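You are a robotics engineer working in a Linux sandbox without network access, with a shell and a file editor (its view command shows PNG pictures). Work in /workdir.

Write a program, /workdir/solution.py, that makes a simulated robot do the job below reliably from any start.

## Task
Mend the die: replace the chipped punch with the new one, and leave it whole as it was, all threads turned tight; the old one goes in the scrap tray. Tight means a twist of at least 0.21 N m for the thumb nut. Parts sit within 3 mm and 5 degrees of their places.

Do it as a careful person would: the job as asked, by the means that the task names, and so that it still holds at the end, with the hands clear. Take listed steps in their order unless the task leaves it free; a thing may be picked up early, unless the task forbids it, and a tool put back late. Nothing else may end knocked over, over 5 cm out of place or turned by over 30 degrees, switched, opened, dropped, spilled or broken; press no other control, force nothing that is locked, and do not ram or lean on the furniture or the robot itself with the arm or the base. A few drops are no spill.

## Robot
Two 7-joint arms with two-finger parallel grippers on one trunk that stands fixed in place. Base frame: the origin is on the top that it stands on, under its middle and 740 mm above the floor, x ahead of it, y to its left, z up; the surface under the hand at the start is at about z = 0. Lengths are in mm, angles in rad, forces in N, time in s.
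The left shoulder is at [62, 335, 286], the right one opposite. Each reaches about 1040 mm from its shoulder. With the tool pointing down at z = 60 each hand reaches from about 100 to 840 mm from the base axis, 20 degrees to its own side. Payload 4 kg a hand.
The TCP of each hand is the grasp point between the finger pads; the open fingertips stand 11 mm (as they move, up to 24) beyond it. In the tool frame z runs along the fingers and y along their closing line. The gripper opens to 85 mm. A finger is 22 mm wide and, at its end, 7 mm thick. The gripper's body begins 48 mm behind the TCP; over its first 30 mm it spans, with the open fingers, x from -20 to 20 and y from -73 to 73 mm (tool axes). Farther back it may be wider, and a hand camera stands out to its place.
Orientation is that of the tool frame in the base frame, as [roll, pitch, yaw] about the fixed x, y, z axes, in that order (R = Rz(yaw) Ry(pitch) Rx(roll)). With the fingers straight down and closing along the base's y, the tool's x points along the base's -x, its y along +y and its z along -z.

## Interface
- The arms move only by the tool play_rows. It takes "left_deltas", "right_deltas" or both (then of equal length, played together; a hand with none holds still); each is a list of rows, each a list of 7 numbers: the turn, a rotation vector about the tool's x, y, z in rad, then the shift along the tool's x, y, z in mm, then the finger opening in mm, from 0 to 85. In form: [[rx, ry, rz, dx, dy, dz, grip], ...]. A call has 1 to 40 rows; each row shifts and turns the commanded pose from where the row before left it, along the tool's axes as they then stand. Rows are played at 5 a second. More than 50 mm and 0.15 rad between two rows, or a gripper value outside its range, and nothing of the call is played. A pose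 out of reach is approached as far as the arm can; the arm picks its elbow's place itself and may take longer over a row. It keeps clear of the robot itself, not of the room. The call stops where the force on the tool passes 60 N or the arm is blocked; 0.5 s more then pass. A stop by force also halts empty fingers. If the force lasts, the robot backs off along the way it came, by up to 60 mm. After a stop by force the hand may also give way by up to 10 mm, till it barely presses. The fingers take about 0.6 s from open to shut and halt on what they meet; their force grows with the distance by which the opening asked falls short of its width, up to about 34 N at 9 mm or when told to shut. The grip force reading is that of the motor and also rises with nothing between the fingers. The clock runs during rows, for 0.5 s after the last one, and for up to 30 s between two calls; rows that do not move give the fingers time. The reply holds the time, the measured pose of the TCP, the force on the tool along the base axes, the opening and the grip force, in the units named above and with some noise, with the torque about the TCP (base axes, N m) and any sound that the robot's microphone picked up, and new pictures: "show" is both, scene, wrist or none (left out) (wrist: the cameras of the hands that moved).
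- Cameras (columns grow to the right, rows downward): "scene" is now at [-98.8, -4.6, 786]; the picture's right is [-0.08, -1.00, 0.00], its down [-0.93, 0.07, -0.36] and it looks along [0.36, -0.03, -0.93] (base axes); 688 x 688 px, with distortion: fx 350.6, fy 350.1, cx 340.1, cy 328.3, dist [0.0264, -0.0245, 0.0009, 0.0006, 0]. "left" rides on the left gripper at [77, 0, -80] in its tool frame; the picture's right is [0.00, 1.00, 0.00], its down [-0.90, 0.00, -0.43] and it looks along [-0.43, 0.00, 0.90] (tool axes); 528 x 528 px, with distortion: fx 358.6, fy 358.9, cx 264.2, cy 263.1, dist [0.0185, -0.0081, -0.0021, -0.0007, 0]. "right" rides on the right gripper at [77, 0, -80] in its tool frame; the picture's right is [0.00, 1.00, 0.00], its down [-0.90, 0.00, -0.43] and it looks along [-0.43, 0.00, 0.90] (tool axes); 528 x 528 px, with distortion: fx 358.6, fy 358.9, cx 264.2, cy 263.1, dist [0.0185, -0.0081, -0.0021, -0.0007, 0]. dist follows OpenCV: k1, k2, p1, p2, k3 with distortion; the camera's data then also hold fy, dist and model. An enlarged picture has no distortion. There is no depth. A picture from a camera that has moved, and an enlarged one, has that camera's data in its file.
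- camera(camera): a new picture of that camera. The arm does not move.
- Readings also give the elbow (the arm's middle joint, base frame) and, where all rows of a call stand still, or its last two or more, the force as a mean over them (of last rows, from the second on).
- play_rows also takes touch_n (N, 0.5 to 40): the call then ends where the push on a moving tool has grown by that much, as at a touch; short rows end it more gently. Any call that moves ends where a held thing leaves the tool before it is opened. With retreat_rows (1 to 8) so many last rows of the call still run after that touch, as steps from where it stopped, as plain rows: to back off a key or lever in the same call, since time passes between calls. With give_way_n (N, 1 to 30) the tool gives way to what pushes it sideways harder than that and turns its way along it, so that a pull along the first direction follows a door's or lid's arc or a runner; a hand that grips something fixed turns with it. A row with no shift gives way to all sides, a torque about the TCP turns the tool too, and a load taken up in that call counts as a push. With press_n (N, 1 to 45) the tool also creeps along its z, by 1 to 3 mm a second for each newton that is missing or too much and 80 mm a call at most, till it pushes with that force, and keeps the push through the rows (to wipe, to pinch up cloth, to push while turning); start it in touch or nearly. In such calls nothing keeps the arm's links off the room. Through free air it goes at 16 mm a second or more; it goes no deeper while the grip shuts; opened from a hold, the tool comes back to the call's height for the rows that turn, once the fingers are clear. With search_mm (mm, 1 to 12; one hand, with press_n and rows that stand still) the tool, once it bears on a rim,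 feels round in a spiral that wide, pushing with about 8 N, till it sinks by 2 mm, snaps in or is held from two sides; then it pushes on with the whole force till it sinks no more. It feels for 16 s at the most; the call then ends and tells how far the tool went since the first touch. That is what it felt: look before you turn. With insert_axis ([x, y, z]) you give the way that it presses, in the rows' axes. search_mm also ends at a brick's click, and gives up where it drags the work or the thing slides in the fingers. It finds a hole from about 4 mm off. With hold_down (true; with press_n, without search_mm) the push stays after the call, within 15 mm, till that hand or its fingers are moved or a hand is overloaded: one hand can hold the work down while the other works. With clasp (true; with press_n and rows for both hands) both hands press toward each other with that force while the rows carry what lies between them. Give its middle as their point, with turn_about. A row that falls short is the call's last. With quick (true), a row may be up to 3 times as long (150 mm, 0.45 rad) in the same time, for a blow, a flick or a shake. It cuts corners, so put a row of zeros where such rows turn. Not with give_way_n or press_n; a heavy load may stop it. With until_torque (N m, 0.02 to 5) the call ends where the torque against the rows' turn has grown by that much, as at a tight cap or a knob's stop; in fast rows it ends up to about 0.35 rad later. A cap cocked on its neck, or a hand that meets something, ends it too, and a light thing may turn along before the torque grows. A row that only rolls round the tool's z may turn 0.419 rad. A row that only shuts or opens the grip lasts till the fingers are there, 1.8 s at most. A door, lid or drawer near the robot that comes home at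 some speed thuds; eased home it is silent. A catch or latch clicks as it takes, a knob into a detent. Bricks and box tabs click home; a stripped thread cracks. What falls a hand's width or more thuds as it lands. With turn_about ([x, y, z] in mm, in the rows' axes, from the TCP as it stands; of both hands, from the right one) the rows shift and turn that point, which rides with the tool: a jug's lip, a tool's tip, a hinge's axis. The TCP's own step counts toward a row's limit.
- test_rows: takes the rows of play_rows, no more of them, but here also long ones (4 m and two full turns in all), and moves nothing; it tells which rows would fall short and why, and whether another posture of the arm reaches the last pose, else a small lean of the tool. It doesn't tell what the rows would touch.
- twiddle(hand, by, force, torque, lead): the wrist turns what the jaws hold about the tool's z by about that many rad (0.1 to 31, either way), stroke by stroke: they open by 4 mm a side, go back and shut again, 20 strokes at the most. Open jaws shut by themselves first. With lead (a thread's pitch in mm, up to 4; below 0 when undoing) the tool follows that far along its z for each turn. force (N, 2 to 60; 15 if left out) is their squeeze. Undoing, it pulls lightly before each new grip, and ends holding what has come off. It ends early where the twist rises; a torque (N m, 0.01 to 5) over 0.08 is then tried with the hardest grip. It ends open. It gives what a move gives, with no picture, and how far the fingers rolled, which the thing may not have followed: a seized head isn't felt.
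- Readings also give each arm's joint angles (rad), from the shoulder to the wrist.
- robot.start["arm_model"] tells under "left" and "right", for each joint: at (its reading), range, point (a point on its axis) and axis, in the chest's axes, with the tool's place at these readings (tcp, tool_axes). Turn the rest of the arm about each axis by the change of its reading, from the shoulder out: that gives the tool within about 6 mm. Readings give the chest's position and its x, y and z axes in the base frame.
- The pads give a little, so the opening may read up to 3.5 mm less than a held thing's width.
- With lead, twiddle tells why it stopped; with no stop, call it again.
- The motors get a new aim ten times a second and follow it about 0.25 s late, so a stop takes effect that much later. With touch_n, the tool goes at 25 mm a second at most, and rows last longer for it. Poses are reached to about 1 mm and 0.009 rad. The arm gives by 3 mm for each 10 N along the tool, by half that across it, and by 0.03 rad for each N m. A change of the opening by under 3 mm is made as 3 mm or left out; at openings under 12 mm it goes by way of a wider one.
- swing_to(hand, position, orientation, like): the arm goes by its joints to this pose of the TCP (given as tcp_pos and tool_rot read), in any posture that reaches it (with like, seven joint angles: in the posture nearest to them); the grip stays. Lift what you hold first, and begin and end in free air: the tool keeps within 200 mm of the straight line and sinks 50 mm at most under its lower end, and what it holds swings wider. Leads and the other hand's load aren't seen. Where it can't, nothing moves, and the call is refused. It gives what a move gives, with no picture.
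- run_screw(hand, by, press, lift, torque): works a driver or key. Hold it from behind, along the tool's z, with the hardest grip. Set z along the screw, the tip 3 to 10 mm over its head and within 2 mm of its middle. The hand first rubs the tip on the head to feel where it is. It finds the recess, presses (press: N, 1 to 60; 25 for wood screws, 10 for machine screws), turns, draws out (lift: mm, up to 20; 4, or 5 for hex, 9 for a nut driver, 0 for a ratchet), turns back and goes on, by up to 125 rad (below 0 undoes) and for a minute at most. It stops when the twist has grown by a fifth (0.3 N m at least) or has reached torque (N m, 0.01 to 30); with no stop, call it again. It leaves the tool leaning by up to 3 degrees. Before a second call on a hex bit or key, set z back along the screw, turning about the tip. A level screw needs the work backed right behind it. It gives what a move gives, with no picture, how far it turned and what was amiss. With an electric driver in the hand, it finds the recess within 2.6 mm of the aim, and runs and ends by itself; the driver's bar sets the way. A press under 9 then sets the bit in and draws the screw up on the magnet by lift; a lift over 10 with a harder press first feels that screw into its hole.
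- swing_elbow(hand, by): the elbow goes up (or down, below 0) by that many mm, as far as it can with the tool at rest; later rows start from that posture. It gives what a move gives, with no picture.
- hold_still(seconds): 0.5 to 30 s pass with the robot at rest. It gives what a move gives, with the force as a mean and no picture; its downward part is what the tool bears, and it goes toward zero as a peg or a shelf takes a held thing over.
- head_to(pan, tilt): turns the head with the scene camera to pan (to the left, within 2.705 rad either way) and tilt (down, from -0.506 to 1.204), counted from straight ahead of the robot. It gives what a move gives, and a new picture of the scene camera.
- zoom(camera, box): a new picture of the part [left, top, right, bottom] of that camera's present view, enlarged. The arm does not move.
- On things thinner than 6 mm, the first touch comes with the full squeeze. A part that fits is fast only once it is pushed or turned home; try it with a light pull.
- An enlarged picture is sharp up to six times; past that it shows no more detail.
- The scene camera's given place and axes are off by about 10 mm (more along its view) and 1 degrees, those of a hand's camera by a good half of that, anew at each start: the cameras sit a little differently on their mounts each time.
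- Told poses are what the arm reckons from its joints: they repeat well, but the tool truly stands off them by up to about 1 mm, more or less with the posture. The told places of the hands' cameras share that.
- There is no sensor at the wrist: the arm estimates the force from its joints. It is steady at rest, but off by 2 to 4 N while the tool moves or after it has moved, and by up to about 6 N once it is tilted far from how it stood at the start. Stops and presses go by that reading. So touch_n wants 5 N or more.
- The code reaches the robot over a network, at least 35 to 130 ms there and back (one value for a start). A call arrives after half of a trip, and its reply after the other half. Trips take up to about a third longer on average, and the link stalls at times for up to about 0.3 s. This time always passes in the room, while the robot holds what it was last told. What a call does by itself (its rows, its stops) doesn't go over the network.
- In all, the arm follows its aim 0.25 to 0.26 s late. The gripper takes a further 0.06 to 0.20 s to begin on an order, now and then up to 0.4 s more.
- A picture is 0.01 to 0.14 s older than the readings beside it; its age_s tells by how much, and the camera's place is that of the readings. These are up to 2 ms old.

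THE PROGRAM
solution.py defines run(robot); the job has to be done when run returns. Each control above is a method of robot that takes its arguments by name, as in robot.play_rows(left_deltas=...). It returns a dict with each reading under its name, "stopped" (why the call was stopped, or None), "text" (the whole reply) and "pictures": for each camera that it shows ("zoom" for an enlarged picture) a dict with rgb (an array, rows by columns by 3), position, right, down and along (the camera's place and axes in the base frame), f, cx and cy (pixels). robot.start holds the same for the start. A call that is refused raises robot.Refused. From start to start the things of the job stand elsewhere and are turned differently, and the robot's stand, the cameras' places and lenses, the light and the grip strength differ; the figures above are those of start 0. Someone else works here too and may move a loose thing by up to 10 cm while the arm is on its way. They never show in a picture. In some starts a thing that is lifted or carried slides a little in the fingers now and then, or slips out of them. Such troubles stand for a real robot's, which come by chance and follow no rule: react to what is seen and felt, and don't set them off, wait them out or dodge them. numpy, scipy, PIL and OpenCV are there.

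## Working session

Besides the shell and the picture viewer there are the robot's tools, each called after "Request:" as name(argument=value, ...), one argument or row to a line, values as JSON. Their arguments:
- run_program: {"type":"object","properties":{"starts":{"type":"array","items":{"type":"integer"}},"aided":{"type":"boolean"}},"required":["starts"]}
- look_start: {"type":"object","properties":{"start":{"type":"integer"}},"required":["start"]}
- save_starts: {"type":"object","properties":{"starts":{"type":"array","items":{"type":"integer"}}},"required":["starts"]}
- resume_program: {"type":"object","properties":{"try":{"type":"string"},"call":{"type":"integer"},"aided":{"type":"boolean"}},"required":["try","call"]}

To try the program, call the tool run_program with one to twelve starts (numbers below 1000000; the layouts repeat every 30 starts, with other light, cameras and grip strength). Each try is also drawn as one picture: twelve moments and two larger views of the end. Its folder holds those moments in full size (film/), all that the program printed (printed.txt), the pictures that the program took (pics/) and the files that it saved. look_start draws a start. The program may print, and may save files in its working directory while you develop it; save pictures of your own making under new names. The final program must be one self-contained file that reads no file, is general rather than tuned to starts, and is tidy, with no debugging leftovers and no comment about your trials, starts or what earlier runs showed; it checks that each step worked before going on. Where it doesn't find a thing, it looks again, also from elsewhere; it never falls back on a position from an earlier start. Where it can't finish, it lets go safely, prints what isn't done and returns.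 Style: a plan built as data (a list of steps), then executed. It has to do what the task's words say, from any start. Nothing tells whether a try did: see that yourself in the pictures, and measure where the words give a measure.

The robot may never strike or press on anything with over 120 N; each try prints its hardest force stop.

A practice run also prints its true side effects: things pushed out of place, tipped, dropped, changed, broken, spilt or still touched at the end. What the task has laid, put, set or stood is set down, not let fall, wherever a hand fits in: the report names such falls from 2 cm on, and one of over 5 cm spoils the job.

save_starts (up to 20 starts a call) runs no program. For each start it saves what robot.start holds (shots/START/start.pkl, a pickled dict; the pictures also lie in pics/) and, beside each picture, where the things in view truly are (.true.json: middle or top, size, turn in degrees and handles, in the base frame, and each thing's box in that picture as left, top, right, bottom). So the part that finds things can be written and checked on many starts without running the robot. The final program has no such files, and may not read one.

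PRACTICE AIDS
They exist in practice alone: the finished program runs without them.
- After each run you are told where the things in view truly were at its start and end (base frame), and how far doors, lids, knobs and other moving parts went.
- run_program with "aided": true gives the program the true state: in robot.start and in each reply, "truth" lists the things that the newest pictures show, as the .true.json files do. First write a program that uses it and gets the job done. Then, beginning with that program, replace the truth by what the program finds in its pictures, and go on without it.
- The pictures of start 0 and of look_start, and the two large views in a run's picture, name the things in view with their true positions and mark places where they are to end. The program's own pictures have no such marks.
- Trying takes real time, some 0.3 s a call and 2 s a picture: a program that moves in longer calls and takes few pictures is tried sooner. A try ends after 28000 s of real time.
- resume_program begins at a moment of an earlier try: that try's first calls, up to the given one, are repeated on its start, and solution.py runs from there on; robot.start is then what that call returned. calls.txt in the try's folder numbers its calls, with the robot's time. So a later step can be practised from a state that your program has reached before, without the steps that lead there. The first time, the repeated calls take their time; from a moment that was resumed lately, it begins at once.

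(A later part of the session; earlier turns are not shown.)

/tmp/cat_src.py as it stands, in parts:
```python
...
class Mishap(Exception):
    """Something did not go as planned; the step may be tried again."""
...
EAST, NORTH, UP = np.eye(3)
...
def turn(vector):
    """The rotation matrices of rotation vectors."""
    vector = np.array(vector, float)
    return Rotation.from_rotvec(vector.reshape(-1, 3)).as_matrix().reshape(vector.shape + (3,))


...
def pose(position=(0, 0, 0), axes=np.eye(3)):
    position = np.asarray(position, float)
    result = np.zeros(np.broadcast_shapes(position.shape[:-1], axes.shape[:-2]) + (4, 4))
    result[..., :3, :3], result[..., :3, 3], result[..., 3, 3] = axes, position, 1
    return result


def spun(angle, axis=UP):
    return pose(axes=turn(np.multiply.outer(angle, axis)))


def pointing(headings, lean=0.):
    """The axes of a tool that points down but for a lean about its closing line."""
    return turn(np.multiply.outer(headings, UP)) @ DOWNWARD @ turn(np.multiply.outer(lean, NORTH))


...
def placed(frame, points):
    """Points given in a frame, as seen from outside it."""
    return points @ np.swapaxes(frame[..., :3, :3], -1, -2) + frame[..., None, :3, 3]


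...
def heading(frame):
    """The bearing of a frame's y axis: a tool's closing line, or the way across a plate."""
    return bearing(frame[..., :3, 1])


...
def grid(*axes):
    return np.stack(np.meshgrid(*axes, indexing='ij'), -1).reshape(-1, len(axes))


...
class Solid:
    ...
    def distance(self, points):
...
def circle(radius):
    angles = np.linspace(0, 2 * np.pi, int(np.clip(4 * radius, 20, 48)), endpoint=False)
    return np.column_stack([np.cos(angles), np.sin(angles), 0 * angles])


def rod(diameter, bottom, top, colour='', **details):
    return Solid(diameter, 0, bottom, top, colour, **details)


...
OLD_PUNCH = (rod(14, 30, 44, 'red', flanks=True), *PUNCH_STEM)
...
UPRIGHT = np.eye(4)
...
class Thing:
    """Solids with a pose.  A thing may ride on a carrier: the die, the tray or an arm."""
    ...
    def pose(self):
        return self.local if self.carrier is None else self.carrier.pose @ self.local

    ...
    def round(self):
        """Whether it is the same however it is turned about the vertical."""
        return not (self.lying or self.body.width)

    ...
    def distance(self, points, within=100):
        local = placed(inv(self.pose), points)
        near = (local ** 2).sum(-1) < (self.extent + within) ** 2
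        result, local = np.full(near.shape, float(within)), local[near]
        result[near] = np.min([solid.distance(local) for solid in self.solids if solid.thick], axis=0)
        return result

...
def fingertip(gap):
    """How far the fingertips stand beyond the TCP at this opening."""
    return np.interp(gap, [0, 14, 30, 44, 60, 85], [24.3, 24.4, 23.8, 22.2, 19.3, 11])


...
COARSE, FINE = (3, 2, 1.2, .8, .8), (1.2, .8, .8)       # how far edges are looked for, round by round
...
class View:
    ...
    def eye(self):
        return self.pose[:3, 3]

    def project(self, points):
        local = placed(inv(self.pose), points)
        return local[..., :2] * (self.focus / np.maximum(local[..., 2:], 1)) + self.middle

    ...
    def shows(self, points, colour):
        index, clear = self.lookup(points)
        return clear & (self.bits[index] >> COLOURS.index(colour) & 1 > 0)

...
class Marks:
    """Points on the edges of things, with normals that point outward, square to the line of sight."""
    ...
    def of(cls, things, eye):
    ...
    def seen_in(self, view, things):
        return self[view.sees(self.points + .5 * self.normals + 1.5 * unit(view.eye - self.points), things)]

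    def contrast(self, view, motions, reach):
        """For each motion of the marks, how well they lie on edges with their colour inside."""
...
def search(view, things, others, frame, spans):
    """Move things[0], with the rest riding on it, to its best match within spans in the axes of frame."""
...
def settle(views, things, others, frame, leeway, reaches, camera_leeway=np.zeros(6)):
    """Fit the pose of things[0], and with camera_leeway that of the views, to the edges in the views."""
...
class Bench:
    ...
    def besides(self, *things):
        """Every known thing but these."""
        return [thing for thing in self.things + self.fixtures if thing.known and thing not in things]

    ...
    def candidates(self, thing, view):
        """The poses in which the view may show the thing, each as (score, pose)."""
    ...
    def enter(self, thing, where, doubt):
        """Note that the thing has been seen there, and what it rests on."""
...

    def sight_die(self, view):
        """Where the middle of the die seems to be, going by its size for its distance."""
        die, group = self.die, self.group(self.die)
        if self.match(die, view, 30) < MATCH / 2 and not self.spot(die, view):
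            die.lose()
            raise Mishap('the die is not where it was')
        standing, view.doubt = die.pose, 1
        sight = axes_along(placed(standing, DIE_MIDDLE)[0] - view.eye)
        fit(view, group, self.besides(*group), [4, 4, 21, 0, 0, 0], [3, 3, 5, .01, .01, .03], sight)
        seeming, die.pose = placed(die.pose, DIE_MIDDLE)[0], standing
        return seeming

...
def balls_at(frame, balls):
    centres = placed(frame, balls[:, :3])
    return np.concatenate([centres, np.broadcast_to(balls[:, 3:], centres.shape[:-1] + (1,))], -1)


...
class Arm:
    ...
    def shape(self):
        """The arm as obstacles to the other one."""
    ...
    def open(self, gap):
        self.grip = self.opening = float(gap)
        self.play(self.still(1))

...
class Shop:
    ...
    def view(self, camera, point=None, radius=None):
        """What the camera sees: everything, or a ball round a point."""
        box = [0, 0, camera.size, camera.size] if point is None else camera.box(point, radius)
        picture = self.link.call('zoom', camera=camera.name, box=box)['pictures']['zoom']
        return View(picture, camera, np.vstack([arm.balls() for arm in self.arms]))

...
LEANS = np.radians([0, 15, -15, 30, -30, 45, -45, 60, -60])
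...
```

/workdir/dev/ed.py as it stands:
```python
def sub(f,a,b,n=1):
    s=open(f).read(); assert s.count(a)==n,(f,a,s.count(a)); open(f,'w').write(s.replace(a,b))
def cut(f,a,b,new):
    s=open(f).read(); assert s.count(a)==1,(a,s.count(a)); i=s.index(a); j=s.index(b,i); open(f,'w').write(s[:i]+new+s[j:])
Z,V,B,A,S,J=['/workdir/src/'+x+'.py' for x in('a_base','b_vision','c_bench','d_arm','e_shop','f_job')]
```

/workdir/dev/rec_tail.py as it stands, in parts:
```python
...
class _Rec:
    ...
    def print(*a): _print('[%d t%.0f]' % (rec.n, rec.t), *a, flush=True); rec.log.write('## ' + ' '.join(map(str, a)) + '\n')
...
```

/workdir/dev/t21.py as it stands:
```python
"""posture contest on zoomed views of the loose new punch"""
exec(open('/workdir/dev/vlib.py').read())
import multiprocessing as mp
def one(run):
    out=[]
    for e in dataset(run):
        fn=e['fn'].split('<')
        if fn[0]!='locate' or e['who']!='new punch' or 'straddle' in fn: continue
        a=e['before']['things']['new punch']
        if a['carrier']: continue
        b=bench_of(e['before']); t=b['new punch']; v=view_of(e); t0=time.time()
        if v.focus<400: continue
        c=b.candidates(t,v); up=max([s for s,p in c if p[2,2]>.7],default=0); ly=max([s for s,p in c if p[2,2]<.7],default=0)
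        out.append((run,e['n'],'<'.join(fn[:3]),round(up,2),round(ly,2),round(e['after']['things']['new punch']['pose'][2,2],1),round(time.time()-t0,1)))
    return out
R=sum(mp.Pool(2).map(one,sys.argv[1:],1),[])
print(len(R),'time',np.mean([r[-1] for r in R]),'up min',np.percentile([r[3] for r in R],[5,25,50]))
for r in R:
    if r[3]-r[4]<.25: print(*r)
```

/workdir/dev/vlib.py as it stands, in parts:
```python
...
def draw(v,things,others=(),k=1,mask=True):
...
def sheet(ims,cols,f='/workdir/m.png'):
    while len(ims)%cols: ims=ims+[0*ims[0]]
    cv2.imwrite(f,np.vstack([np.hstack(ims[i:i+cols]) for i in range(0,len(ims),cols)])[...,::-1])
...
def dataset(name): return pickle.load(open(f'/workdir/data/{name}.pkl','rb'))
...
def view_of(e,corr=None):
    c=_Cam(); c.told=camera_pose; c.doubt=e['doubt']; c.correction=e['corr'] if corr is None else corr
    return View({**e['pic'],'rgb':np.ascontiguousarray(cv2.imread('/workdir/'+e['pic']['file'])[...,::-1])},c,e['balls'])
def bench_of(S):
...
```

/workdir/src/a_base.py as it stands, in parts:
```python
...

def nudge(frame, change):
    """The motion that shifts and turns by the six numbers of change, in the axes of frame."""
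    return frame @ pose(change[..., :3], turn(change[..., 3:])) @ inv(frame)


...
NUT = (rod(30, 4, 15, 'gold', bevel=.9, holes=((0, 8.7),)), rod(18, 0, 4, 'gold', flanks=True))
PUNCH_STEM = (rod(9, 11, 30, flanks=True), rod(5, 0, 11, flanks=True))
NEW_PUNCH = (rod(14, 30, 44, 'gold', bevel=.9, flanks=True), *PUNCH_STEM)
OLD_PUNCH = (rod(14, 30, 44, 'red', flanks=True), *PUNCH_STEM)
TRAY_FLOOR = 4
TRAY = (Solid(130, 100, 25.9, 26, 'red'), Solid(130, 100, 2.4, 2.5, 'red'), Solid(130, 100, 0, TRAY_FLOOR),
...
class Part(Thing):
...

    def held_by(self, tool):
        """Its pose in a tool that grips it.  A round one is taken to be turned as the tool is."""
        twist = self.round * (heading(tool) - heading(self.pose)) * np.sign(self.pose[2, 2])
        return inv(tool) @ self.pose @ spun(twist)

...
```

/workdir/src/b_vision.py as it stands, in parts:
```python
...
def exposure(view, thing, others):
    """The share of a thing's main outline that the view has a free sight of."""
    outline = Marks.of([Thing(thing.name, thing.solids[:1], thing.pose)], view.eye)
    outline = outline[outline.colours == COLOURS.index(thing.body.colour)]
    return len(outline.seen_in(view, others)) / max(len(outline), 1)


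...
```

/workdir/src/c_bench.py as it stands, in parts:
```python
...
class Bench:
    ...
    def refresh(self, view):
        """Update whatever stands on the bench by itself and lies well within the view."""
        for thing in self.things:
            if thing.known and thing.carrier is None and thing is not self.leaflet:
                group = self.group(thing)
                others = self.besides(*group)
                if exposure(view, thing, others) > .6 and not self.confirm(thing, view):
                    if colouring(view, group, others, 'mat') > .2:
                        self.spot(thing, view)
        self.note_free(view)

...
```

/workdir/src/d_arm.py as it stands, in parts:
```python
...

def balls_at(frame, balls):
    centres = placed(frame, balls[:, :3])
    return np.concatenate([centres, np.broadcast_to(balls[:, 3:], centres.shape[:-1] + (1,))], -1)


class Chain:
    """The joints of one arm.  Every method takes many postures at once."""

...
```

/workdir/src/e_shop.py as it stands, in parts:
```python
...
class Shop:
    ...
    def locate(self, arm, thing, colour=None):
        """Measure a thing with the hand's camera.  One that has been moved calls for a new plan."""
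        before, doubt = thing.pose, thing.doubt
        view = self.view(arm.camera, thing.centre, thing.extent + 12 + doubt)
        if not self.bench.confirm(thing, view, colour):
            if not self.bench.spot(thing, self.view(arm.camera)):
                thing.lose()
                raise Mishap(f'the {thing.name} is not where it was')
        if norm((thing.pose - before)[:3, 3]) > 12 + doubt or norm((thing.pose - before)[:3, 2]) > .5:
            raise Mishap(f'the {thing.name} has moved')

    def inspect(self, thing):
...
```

View /workdir/m.png

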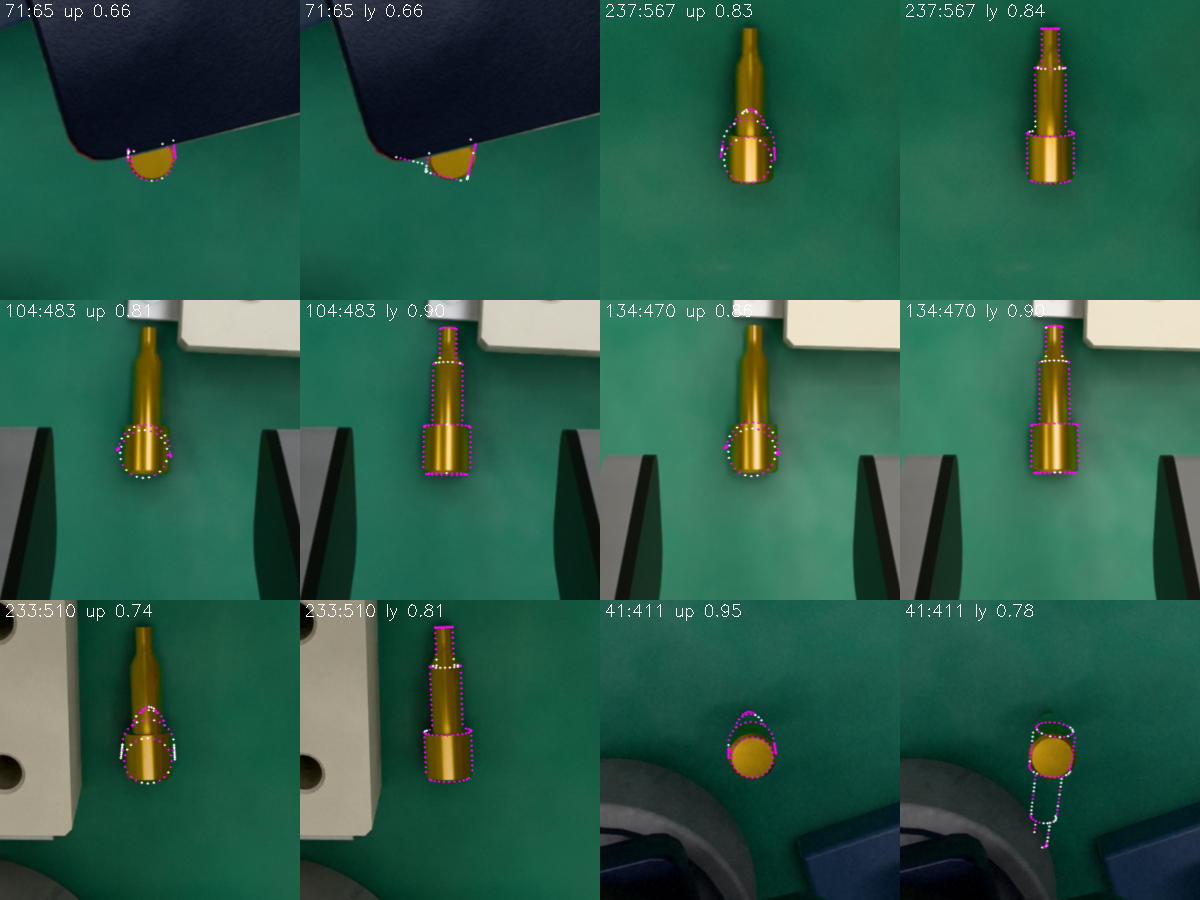

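```bash
cd /workdir; cat > /tmp/e1.py <<'EOF'
exec(open('/workdir/dev/ed.py').read())
sub(Z,"PUNCH_STEM = (rod(9, 11, 30, flanks=True), rod(5, 0, 11, flanks=True))","PUNCH_STEM = (rod(9, 11, 30, 'other', flanks=True), rod(5, 0, 11, 'other', flanks=True))")
EOF
python3 /tmp/e1.py; export OMP_NUM_THREADS=1 OPENBLAS_NUM_THREADS=1; time python3 dev/t21.py $(ls data/*.pkl | xargs -n1 basename | sed 's/.pkl//' | grep -v '^01[24]') | awk '{print $1,$2,$4,$5,$6}' | column -c 200
```

```text
bash: column: command not found

real	1m51.158s
user	3m26.276s
sys	0m2.468s
```

```bash
cd /workdir; export OMP_NUM_THREADS=1 OPENBLAS_NUM_THREADS=1; sed -i 's/    if r\[3\]-r\[4\]<.25: print(\*r)/    if r[3]-r[4]<.25 or r[3]<.7: print(r[0][9:]+":%d"%r[1],*r[3:6],end=" | ")/' dev/t21.py; python3 dev/t21.py $(ls data/*.pkl | xargs -n1 basename | sed 's/.pkl//' | grep -v '^01[24]')
```

```text
174 time 1.1856321839080461 up min [0.56 0.83 0.92]
33:360 0.67 0 1.0 | 36:57 0.68 0 1.0 | 39:47 0.68 0 1.0 | 44:56 0.62 0.9 0.1 | 56:457 0.94 0.73 1.0 | 41:52 1.0 0.77 1.0 | 74:54 0 0.95 0.1 | 74:513 0 0.92 0.1 | 74:533 0 0.9 0.1 | 74:553 0 0.9 0.1 | 104:54 0.57 0.91 0.1 | 104:483 0.81 0.92 0.1 | 71:65 0.66 0.68 1.0 | 101:56 1.0 0.77 1.0 | 134:54 0.55 0.82 0.1 | 134:470 0.86 0.87 0.1 | 127:49 0 0 0.1 | 127:53 0 0 1.0 | 164:55 0 0.92 0.1 | 164:450 0 0.9 0.1 | 233:490 0.69 0.91 0.1 | 233:494 0.69 0.83 0.1 | 233:510 0.74 0.83 0.1 | 233:526 0.68 0.79 0.1 | 233:542 0.67 0.83 0.1 | 236:515 0.81 0.95 1.0 | 236:520 0.65 0.94 1.0 | 236:533 0.57 1.0 1.0 | 236:546 0.7 0.93 0.1 | 236:589 0.66 0.95 0.1 | 236:601 0.67 0.93 0.1 | 237:482 0.68 1.0 1.0 | 237:492 0.71 0.96 1.0 | 237:550 0.84 0.96 1.0 | 237:556 0.83 0.97 1.0 | 237:567 0.83 0.84 0.1 | 237:589 0.72 0.93 0.1 | 237:594 0.81 0.93 0.1 | 
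```

```bash
cd /workdir; cat > /tmp/p.py <<'EOF'
exec(open('/workdir/dev/vlib.py').read())
ims=[]
for run in ('025_start230','025_start233','025_start237','024_start211'):
    for e in dataset(run):
        if e['fn'].startswith('locate<put') and e['who']=='chipped punch':
            ims.append(cv2.resize(view_of(e).rgb.astype(np.uint8),(300,300))); break
for a in ('016_start56:457','017_start41:52','019_start101:56','018_start71:65'):
    run,n=a.split(':'); e=next(e for e in dataset(run) if e['n']==int(n))
    b=bench_of(e['before']); t=b['new punch']; v=view_of(e); o=b.besides(t); c=b.candidates(t,v); c0=t.centre
    s,t.pose=max([x for x in c if x[1][2,2]<.7],key=lambda x:x[0])
    ims.append(cv2.resize(draw(v,[t],o,mask=False),(300,300)))
sheet(ims,4)
EOF
python3 /tmp/p.py
```

```text
(no output)
```

View /workdir/m.png

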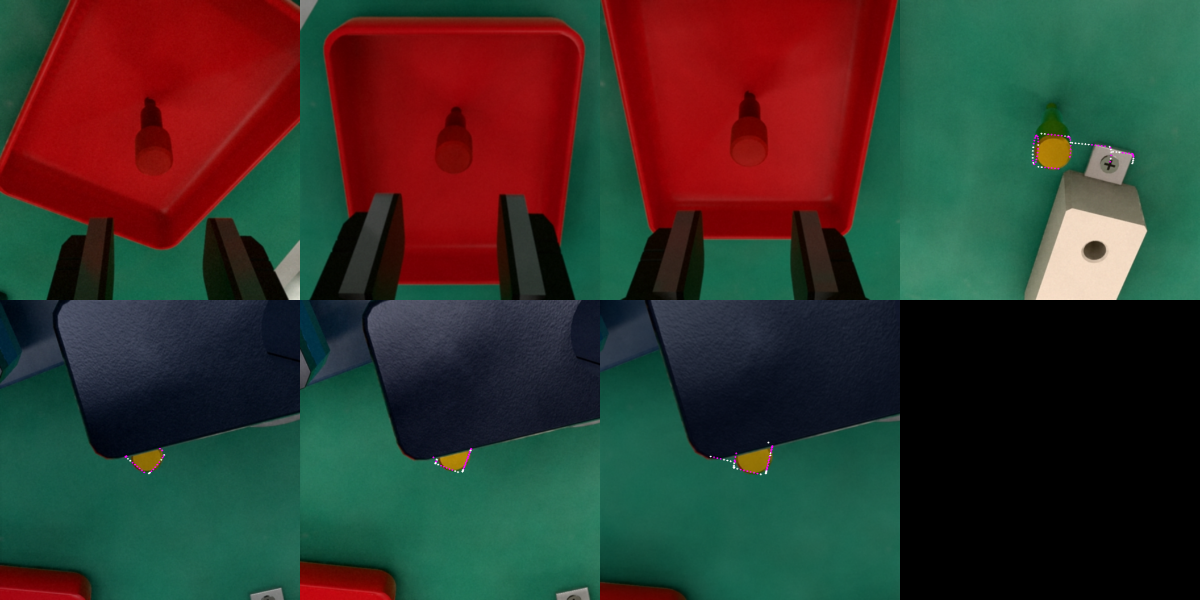

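```bash
cd /workdir; cat > /tmp/e1.py <<'EOF'
exec(open('/workdir/dev/ed.py').read())
cut(Z,"PUNCH_STEM = (rod(9","TRAY_FLOOR = 4","""NEW_PUNCH, OLD_PUNCH = ((rod(14, 30, 44, colour, bevel=bevel, flanks=True), rod(9, 11, 30, colour, flanks=True),
                         rod(5, 0, 11, colour, flanks=True)) for colour, bevel in (('gold', .9), ('red', 0)))
""")
sub(V,"outline = Marks.of([Thing(thing.name, thing.solids[:1], thing.pose)], view.eye)","outline = Marks.of([thing if thing.lying else Thing(thing.name, thing.solids[:1], thing.pose)], view.eye)")
EOF
python3 /tmp/e1.py; export OMP_NUM_THREADS=1 OPENBLAS_NUM_THREADS=1;  python3 dev/t21.py $(ls data/*.pkl | xargs -n1 basename | sed 's/.pkl//' | grep -v '^01[24]')
```

```text
174 time 1.2201149425287356 up min [0.56 0.83 0.92]
33:360 0.67 0 1.0 | 36:57 0.68 0 1.0 | 39:47 0.68 0 1.0 | 44:56 0.62 0.9 0.1 | 74:54 0 0.95 0.1 | 74:513 0 0.92 0.1 | 74:533 0 0.9 0.1 | 74:553 0 0.9 0.1 | 104:54 0.57 0.91 0.1 | 104:483 0.81 0.92 0.1 | 71:65 0.66 0.59 1.0 | 134:54 0.55 0.82 0.1 | 134:470 0.86 0.87 0.1 | 127:49 0 0 0.1 | 127:53 0 0 1.0 | 164:55 0 0.92 0.1 | 164:450 0 0.9 0.1 | 233:490 0.69 0.91 0.1 | 233:494 0.69 0.83 0.1 | 233:510 0.74 0.83 0.1 | 233:526 0.68 0.79 0.1 | 233:542 0.67 0.83 0.1 | 236:515 0.81 0.95 1.0 | 236:520 0.65 0.94 1.0 | 236:533 0.57 0.93 1.0 | 236:546 0.7 0.93 0.1 | 236:589 0.66 0.95 0.1 | 236:601 0.67 0.92 0.1 | 237:482 0.68 0.98 1.0 | 237:492 0.71 0.96 1.0 | 237:550 0.84 0.96 1.0 | 237:556 0.83 0.97 1.0 | 237:567 0.83 0.84 0.1 | 237:589 0.72 0.93 0.1 | 237:594 0.81 0.93 0.1 | 
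```

```bash
cd /workdir; cat dev/t20.py; cat > /tmp/e1.py <<'EOF'
exec(open('/workdir/dev/ed.py').read())
sub(B,'''    def sight_die(self, view):''','''    def trim_leaflet(self, view):
        """Set the leaflet right by as much of its outline as a near view shows."""
        leaflet, before, others = self.leaflet, self.leaflet.pose, self.besides(self.leaflet)
        search(view, [leaflet], others, pose(leaflet.centre), [9, 9, 0, 0, 0, .02])
        settle([view], [leaflet], others, pose(leaflet.centre), [1, 1, 0, 0, 0, .005], FINE)
        marks = Marks.of([leaflet], view.eye).seen_in(view, others)
        if len(marks) >= 12 and marks.contrast(view, UPRIGHT[None], 2)[0] > 1.3:
            leaflet.doubt = 2
        else:
            leaflet.pose = before

    def review(self, thing, view):
        """A punch that lies may pass for one that stands, though not the other way round."""
        if thing.body.flanks and thing.upright and thing.carrier is None:
            for score, where in sorted(self.candidates(thing, view), key=lambda each: each[0]):
                if score > .75 and abs(where[2, 2]) < .7:
                    self.enter(thing, where, view.doubt)

    def sight_die(self, view):''')
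EOF
python3 /tmp/e1.py
cat > dev/t23.py <<'EOF'
"""trim_leaflet on the wide hand views"""
exec(open('/workdir/dev/vlib.py').read())
ims=[]
for run in sys.argv[1:]:
    out=[]
    for e in dataset(run):
        if e['cam']=='scene' or e['doubt']>2 or e['pic']['f']>400: continue
        b=bench_of(e['after']); t=b.leaflet
        if not t.known: continue
        v=view_of(e); o=b.besides(t); c=placed(v.pose,np.array([[0,0,1.]]))[0]-v.eye; g=v.eye-c*v.eye[2]/c[2]
        if t.distance(g[None])[0]>99: continue
        p0=t.pose; b.trim_leaflet(v); m=Marks.of([t],v.eye).seen_in(v,o)
        foot=np.array([[-200,-148.5,0],[200,-148.5,0]]); d=placed(t.pose,foot)-placed(p0,foot); ax=turn(heading(p0)*UP-np.pi/2*UP)
        out.append('%d:%s n%d c%.2f %s'%(e['n'],t.doubt,len(m),m.contrast(v,UPRIGHT[None],2)[0] if len(m) else 0,(d@ax)[:,:2].ravel()[[0,1,3]].round(1)))
        if len(out)==1 or 'start230' in run and len(ims)<8: ims.append(cv2.resize(draw(v,[t],o,mask=False),(400,400)))
    if out: print(run,' | '.join(out[:5]))
sheet(ims[:12],4)
EOF
export OMP_NUM_THREADS=1 OPENBLAS_NUM_THREADS=1;  python3 dev/t23.py 025_start230 $(ls data/*.pkl | xargs -n1 basename | sed 's/.pkl//' | grep '^02[0-4]\|^019\|025_start23[1-9]')
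```

```text
"""leaflet in hand views"""
exec(open('/workdir/dev/vlib.py').read())
ims=[]
for run in sys.argv[1:]:
    k=0
    for e in dataset(run):
        if e['cam']=='scene' or e['doubt']>2 or e['pic']['f']>400: continue
        b=bench_of(e['after']); t=b.leaflet
        if not t.known: continue
        v=view_of(e); o=b.besides(t)
        foot=placed(t.pose,grid(np.linspace(-205,205,42),[-148.5],[0]))
        seen=v.sees(foot+2*UP+unit(v.eye-foot)*2,o)
        if seen.sum()<12: continue
        k+=1
        if k in(1,3): ims.append(cv2.resize(draw(v,[t],o,2,False),(500,500),interpolation=cv2.INTER_AREA)); print(run,e['n'],seen.sum(),show(t.pose))
sheet(ims[:9],3)
025_start230 131:2 n33 c2.00 [  1.1 -11.4  -1.3] | 260:10 n21 c0.94 [0. 0. 0.] | 391:2 n46 c1.80 [ -0.6 -11.1  -5. ] | 495:2 n49 c2.00 [  1.9 -10.5  -1.1] | 499:2 n49 c2.00 [  2.3 -10.8  -1.4]
019_start101 471:2 n30 c2.00 [  3.7 -10.3  -6.8] | 477:2 n36 c1.94 [ 3.7 -6.5  2.6] | 504:2 n29 c1.41 [ 4.  -3.1  5.1] | 605:2 n30 c2.00 [  4.4 -11.3  -5.6] | 611:2 n36 c1.94 [ 3.8 -6.8  2.6]
019_start103 305:2 n19 c1.95 [-0.8  0.9  3.9] | 307:10 n7 c0.86 [0. 0. 0.] | 427:10 n6 c1.00 [0. 0. 0.]
019_start113 393:2 n19 c1.78 [ 0.7  1.9 -6.8]
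019_start134 418:2 n20 c1.75 [-1.7  4.4  1.4]
019_start90 304:2 n21 c1.86 [ 3.9  3.3 -1.7] | 306:10 n5 c1.00 [0. 0. 0.]
019_start91 134:2 n33 c1.94 [ 5.4  3.5 -1.4] | 226:2 n26 c1.58 [-2.5  3.2 -1.6] | 292:2 n27 c2.00 [ 6.4  3.  -2. ] | 294:10 n10 c0.46 [0. 0. 0.] | 413:10 n10 c0.58 [0. 0. 0.]
019_start93 217:2 n32 c2.00 [ 7.6  0.4 -6.4] | 287:10 n14 c0.66 [0. 0. 0.] | 289:10 n0 c0.00 [0. 0. 0.] | 394:10 n0 c0.00 [0. 0. 0.]
020_start120 302:2 n17 c1.94 [ -6.7  -6.5 -12. ] | 304:10 n10 c0.11 [0. 0. 0.] | 414:10 n6 c0.32 [0. 0. 0.]
020_start126 271:10 n14 c0.24 [0. 0. 0.] | 308:10 n4 c0.00 [0. 0. 0.] | 421:10 n0 c0.00 [0. 0. 0.]
020_start127 54:2 n42 c1.58 [ 0.1 -3.  -1.3] | 572:2 n21 c2.00 [-0.   1.5  4.1]
020_start133 303:10 n13 c0.26 [0. 0. 0.] | 423:10 n11 c0.08 [0. 0. 0.]
020_start138 314:10 n0 c0.00 [0. 0. 0.] | 434:10 n1 c0.00 [0. 0. 0.]
020_start139 175:2 n20 c1.85 [-3.   3.4 -4.9] | 315:10 n31 c0.79 [0. 0. 0.] | 392:2 n27 c1.65 [0.8 0.6 1. ] | 395:2 n23 c1.44 [-4.3  2.2 -6.3] | 397:10 n9 c0.75 [0. 0. 0.]
020_start164 471:2 n56 c1.48 [  4.7  -0.2 -10.9]
021_start153 273:10 n37 c0.49 [0. 0. 0.] | 343:10 n26 c0.30 [0. 0. 0.] | 345:10 n11 c0.38 [0. 0. 0.] | 450:10 n11 c0.63 [0. 0. 0.]
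023_start189 132:2 n26 c1.73 [ -0.3 -13.3  -3.3] | 218:2 n33 c1.55 [  1.  -11.7  -1.3] | 251:2 n13 c2.00 [ -0.6 -11.7  -2.6]
023_start197 132:2 n20 c2.00 [1.7 7.7 2.5] | 585:2 n40 c1.95 [-3.9  8.   2.3] | 589:2 n35 c2.00 [-3.4  8.4  2.7] | 596:10 n10 c1.08 [0. 0. 0.]
024_start211 218:10 n28 c0.29 [0. 0. 0.] | 238:2 n29 c1.54 [ -1.3 -13.6  -4. ] | 242:2 n27 c1.37 [ -0.5 -12.6  -4. ] | 249:2 n27 c1.30 [ -0.  -10.9  -3.7] | 253:10 n29 c0.35 [0. 0. 0.]
024_start215 402:10 n57 c0.16 [0. 0. 0.] | 437:10 n56 c0.15 [0. 0. 0.] | 466:10 n13 c0.08 [0. 0. 0.] | 470:10 n6 c0.65 [0. 0. 0.]
024_start227 142:2 n16 c1.88 [ 0.7 -1.6 -0.2] | 344:2 n37 c1.89 [-4.  -4.5 -4.2] | 379:2 n20 c2.00 [-1.4 -4.8 -2.7]
025_start232 256:2 n31 c2.00 [-2.1 -4.8 -8.3] | 354:2 n22 c1.45 [ -1.   -6.  -13.7] | 414:10 n2 c0.08 [0. 0. 0.] | 423:10 n26 c1.00 [0. 0. 0.] | 425:10 n6 c0.88 [0. 0. 0.]
025_start233 392:2 n18 c1.89 [-1.1 10.2  0.7] | 394:10 n4 c1.75 [0. 0. 0.]
025_start236 48:2 n27 c1.37 [1.2 1.2 0.7] | 214:2 n37 c1.97 [ 1.9  1.4 -0.2] | 343:2 n26 c1.93 [ 1.   1.1 -0. ] | 401:2 n13 c2.00 [-0.1  0.3 -0.3] | 512:2 n30 c1.37 [1. 1. 1.]
025_start237 493:2 n41 c1.54 [-0.6 -1.6 -0.3] | 501:2 n41 c1.95 [ 1.4 -1.8 -1. ] | 557:2 n32 c1.72 [-0.1 -0.9 -1. ] | 580:2 n19 c1.80 [ 1.  -3.  -0.7]
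```

```bash
cd /workdir; cat > /tmp/p.py <<'EOF'
exec(open('/workdir/dev/vlib.py').read())
ims=[]
for a in ('025_start230:495','024_start215:402','024_start215:466','021_start153:273','024_start211:218','020_start139:315','019_start101:504','020_start164:471'):
    run,n=a.split(':'); e=next(e for e in dataset(run) if e['n']==int(n))
    b=bench_of(e['after']); t=b.leaflet; v=view_of(e); o=b.besides(t); b.trim_leaflet(v)
    im=draw(v,[],o,mask=False)
    for p in v.project(Marks.of([t],v.eye).seen_in(v,o).points): cv2.circle(im,tuple(np.int32(p)),3,(255,0,255),-1)
    ims.append(cv2.putText(cv2.resize(im,(380,380),interpolation=cv2.INTER_AREA),a[9:]+' %d'%t.doubt,(4,16),0,.55,(255,255,0),1))
sheet(ims,4)
EOF
python3 /tmp/p.py
```

```text
(no output)
```

View /workdir/m.png

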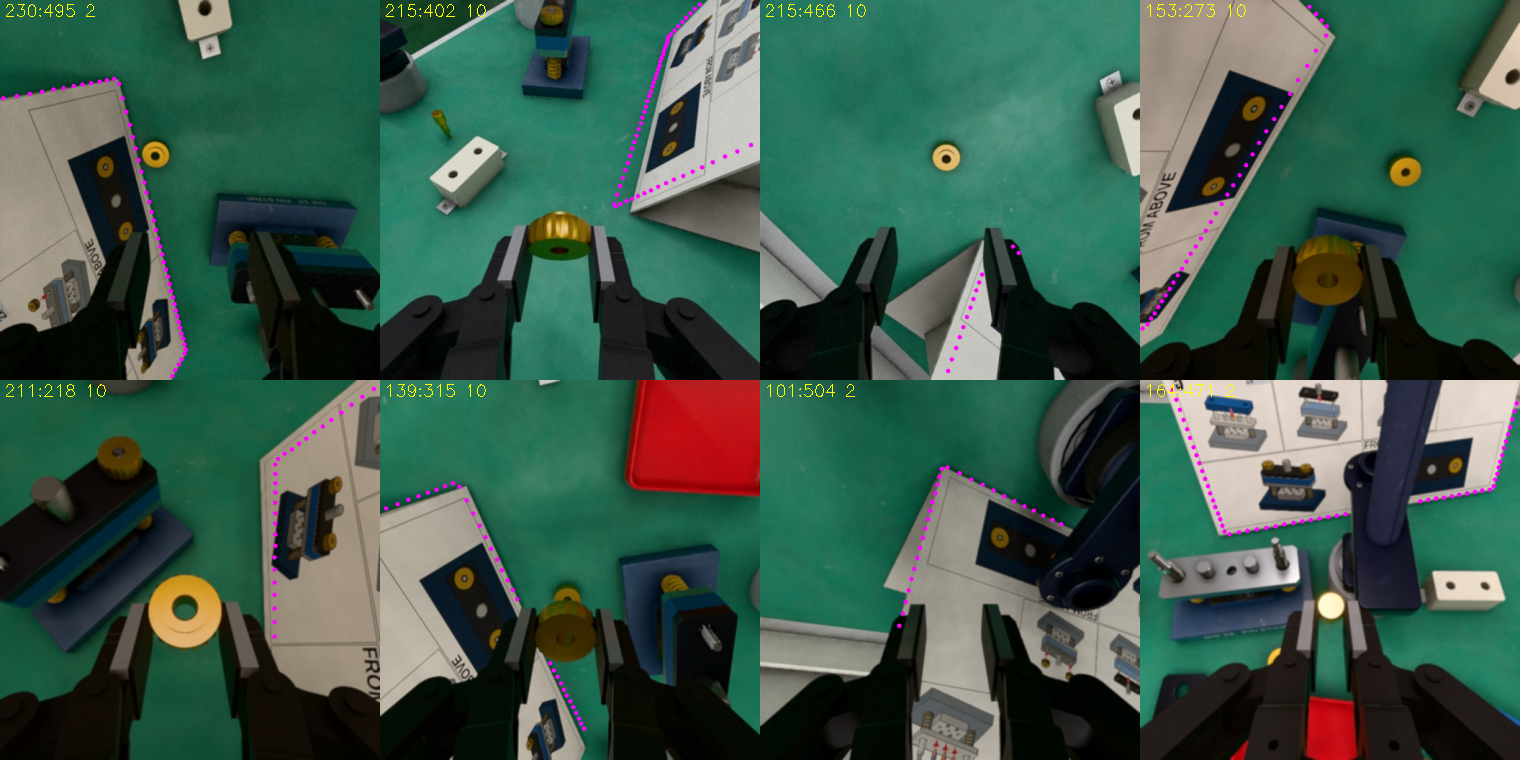

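```bash
cd /workdir; cat > /tmp/e1.py <<'EOF'
exec(open('/workdir/dev/ed.py').read())
cut(B,"    def trim_leaflet(self, view):","    def review(self",'''    def trim_leaflet(self, view):
        """Set the leaflet right where a near view shows enough of its outline against the mat."""
        leaflet, before, others = self.leaflet, self.leaflet.pose, self.besides(self.leaflet)
        search(view, [leaflet], others, pose(leaflet.centre), [25, 25, 0, 0, 0, .1])
        settle([view], [leaflet], others, pose(leaflet.centre), [2, 2, 0, 0, 0, .01], COARSE)
        marks = Marks.of([leaflet], view.eye).seen_in(view, others)
        if len(marks) >= 20 and marks.contrast(view, UPRIGHT[None], 2)[0] > 1.6:
            leaflet.doubt = 2
        else:
            leaflet.pose = before

''')
sub(B,'''        """Update whatever stands on the bench by itself and lies well within the view."""
''','''        """Update whatever stands on the bench by itself and lies well within the view."""
        if self.leaflet.known:
            self.trim_leaflet(view)
''')
sub(S,'''                raise Mishap(f'the {thing.name} is not where it was')
        if norm(''','''                raise Mishap(f'the {thing.name} is not where it was')
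        elif not colour:
            self.bench.review(thing, view)
        if norm(''')
EOF
python3 /tmp/e1.py; export OMP_NUM_THREADS=1 OPENBLAS_NUM_THREADS=1; time python3 dev/t23.py 025_start230 $(ls data/*.pkl | xargs -n1 basename | sed 's/.pkl//' | grep '^02[0-4]\|^019\|025_start23[1-9]') | sed 's/| [0-9]*:10 [^|]*//g'
```

```text
025_start230 131:2 n33 c2.00 [  1.1 -11.5  -1.2] | 391:2 n46 c1.80 [ -0.3 -11.   -4.7] | 495:2 n49 c2.00 [  1.8 -10.6  -1. ] | 499:2 n49 c2.00 [  1.7 -10.9  -1.3]
019_start101 471:2 n30 c2.00 [  3.3 -10.7 -11.9] | 477:2 n36 c1.93 [ 3.5 -6.5  2.8] | 605:2 n30 c2.00 [  4.2 -10.8  -6.7] | 611:2 n36 c1.91 [ 3.2 -6.8  2.8]
019_start103 305:10 n17 c1.90 [0. 0. 0.] 
019_start113 393:10 n18 c1.17 [0. 0. 0.]
019_start134 418:2 n20 c1.69 [-5.3  4.8  0.3]
019_start90 304:2 n21 c1.95 [ 3.9  3.5 -3.6] 
019_start91 134:2 n34 c1.84 [ 1.7  3.7 -1.4] | 226:2 n26 c1.61 [ 1.4  3.2 -1.7] | 292:2 n27 c2.00 [ 6.5  2.7 -0.2] 
019_start93 217:2 n32 c2.00 [ 7.4  0.4 -6.5] 
020_start120 302:10 n19 c0.62 [0. 0. 0.] 
020_start126 271:10 n14 c0.24 [0. 0. 0.] 
020_start127 54:2 n42 c1.70 [-1.  -2.3 -8.2] | 572:2 n21 c2.00 [-2.   1.5  4. ]
020_start133 303:10 n13 c0.26 [0. 0. 0.] 
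020_start138 314:10 n0 c0.00 [0. 0. 0.] 
020_start139 175:10 n20 c1.28 [0. 0. 0.] | 315:2 n33 c1.94 [-5.2 12.3 -6. ] | 392:2 n27 c1.92 [-5.4  8.9 -8.6] 
020_start164 471:10 n58 c0.85 [0. 0. 0.]
021_start153 273:2 n41 c1.95 [ -1.3 -21.2  -6.7] 
023_start189 132:10 n32 c0.32 [0. 0. 0.] 
023_start197 132:10 n19 c0.62 [0. 0. 0.] | 585:2 n40 c1.95 [-4.   8.1  2.2] | 589:2 n35 c1.85 [0.1 8.4 2.6] 
024_start211 218:2 n27 c2.00 [ -1.4 -17.7  -5.4] | 238:2 n30 c1.82 [  2.9 -17.3  -0.7] | 242:2 n28 c1.80 [  0.5 -17.3  -0.7] | 249:2 n29 c1.87 [  4.8 -17.6   0.8] | 253:2 n35 c2.00 [  1.2 -16.8   1.5]
024_start215 402:2 n55 c1.62 [ 0.1  8.1 19. ] | 437:2 n54 c1.63 [ 0.1  8.4 19.3] 
024_start227 142:10 n15 c1.93 [0. 0. 0.] | 344:2 n37 c1.89 [-3.7 -4.7 -3.6] | 379:2 n20 c2.00 [-1.6 -4.7 -3.8]
025_start232 256:2 n31 c2.00 [-2.3 -4.7 -8.4] 
025_start233 392:10 n17 c0.73 [0. 0. 0.] 
025_start236 48:10 n26 c1.38 [0. 0. 0.] | 214:2 n37 c1.97 [ 1.9  1.4 -0.2] | 343:2 n26 c1.93 [ 1.1  1.2 -0.1] 
025_start237 493:10 n40 c1.60 [0. 0. 0.] | 501:2 n41 c1.95 [ 1.4 -1.8 -1. ] | 557:2 n32 c1.80 [ 4.4 -1.3 -0.9] 
real	0m20.890s
user	0m20.206s
sys	0m0.743s
```

```bash
cd /workdir; cat > /tmp/e1.py <<'EOF'
exec(open('/workdir/dev/ed.py').read())
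sub(B,"marks.contrast(view, UPRIGHT[None], 2)[0] > 1.6","marks.contrast(view, UPRIGHT[None], 2)[0] > 1.5")
# balls_at moves to the poses section
sub(A,'''def balls_at(frame, balls):
    centres = placed(frame, balls[:, :3])
    return np.concatenate([centres, np.broadcast_to(balls[:, 3:], centres.shape[:-1] + (1,))], -1)


''','')
sub(Z,'''def nudge(frame, change):''','''def balls_at(frame, balls):
    """Balls (x, y, z, radius) given in a frame, as seen from outside it."""
    centres = placed(frame, balls[:, :3])
    return np.concatenate([centres, np.broadcast_to(balls[:, 3:], centres.shape[:-1] + (1,))], -1)


def nudge(frame, change):''')
sub(Z,'''    def held_by(self, tool):''','''    def pinches(self, opening):
        """Poses in which fingers this far open would catch it somehow, just over the ground; and how deeply."""
        balls = balls_at(self.pose, self.balls())
        middle = balls[:, :3].mean(0) * (1, 1, 0) + self.ground * UP
        headings, leans = grid(np.arange(36) * np.pi / 18 + heading(self.pose), LEANS[:5]).T
        level = pose(middle + np.outer(1 + 11 * np.abs(np.sin(leans)), UP), pointing(headings))
        reach = np.abs(placed(inv(level), balls[:, :3])[..., 0]).max(-1)
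        offsets = np.array([0 * reach, *(side * (reach + 11 - bite) for side in (-1, 1) for bite in (3, 5.5, 8, 14))])
        tips = (level @ pose(offsets[..., None] * EAST) @ spun(leans, NORTH)).reshape(-1, 4, 4)
        x, y, z, radius = np.abs(balls_at(inv(tips), balls)).T
        clear = ((x > 13 + radius) | (y + radius + 2.5 < opening / 2)).all(0)
        bites = np.minimum(11 - x, -placed(inv(tips), balls[:, :3])[..., 2].T).max(0)
        chosen = clear & (bites > 2)
        return tips[chosen] @ pose(-fingertip(opening - 7) * UP), bites[chosen]

    def held_by(self, tool):''')
EOF
grep -n "LEANS\|hand_on(" src/*.py
```

```text
src/d_arm.py:28:def hand_on(part):
src/d_arm.py:35:    return np.vstack([hand_on(part), hand_on(part) - (0, 0, LEAVING, 0)])
src/f_job.py:5:LEANS = np.radians([0, 15, -15, 30, -30, 45, -45, 60, -60])
src/f_job.py:30:        hand, obstacles = hand_on(part), self.obstacles(arm, part)
src/f_job.py:56:        for lean, arm in itertools.product(LEANS, self.arms):
```

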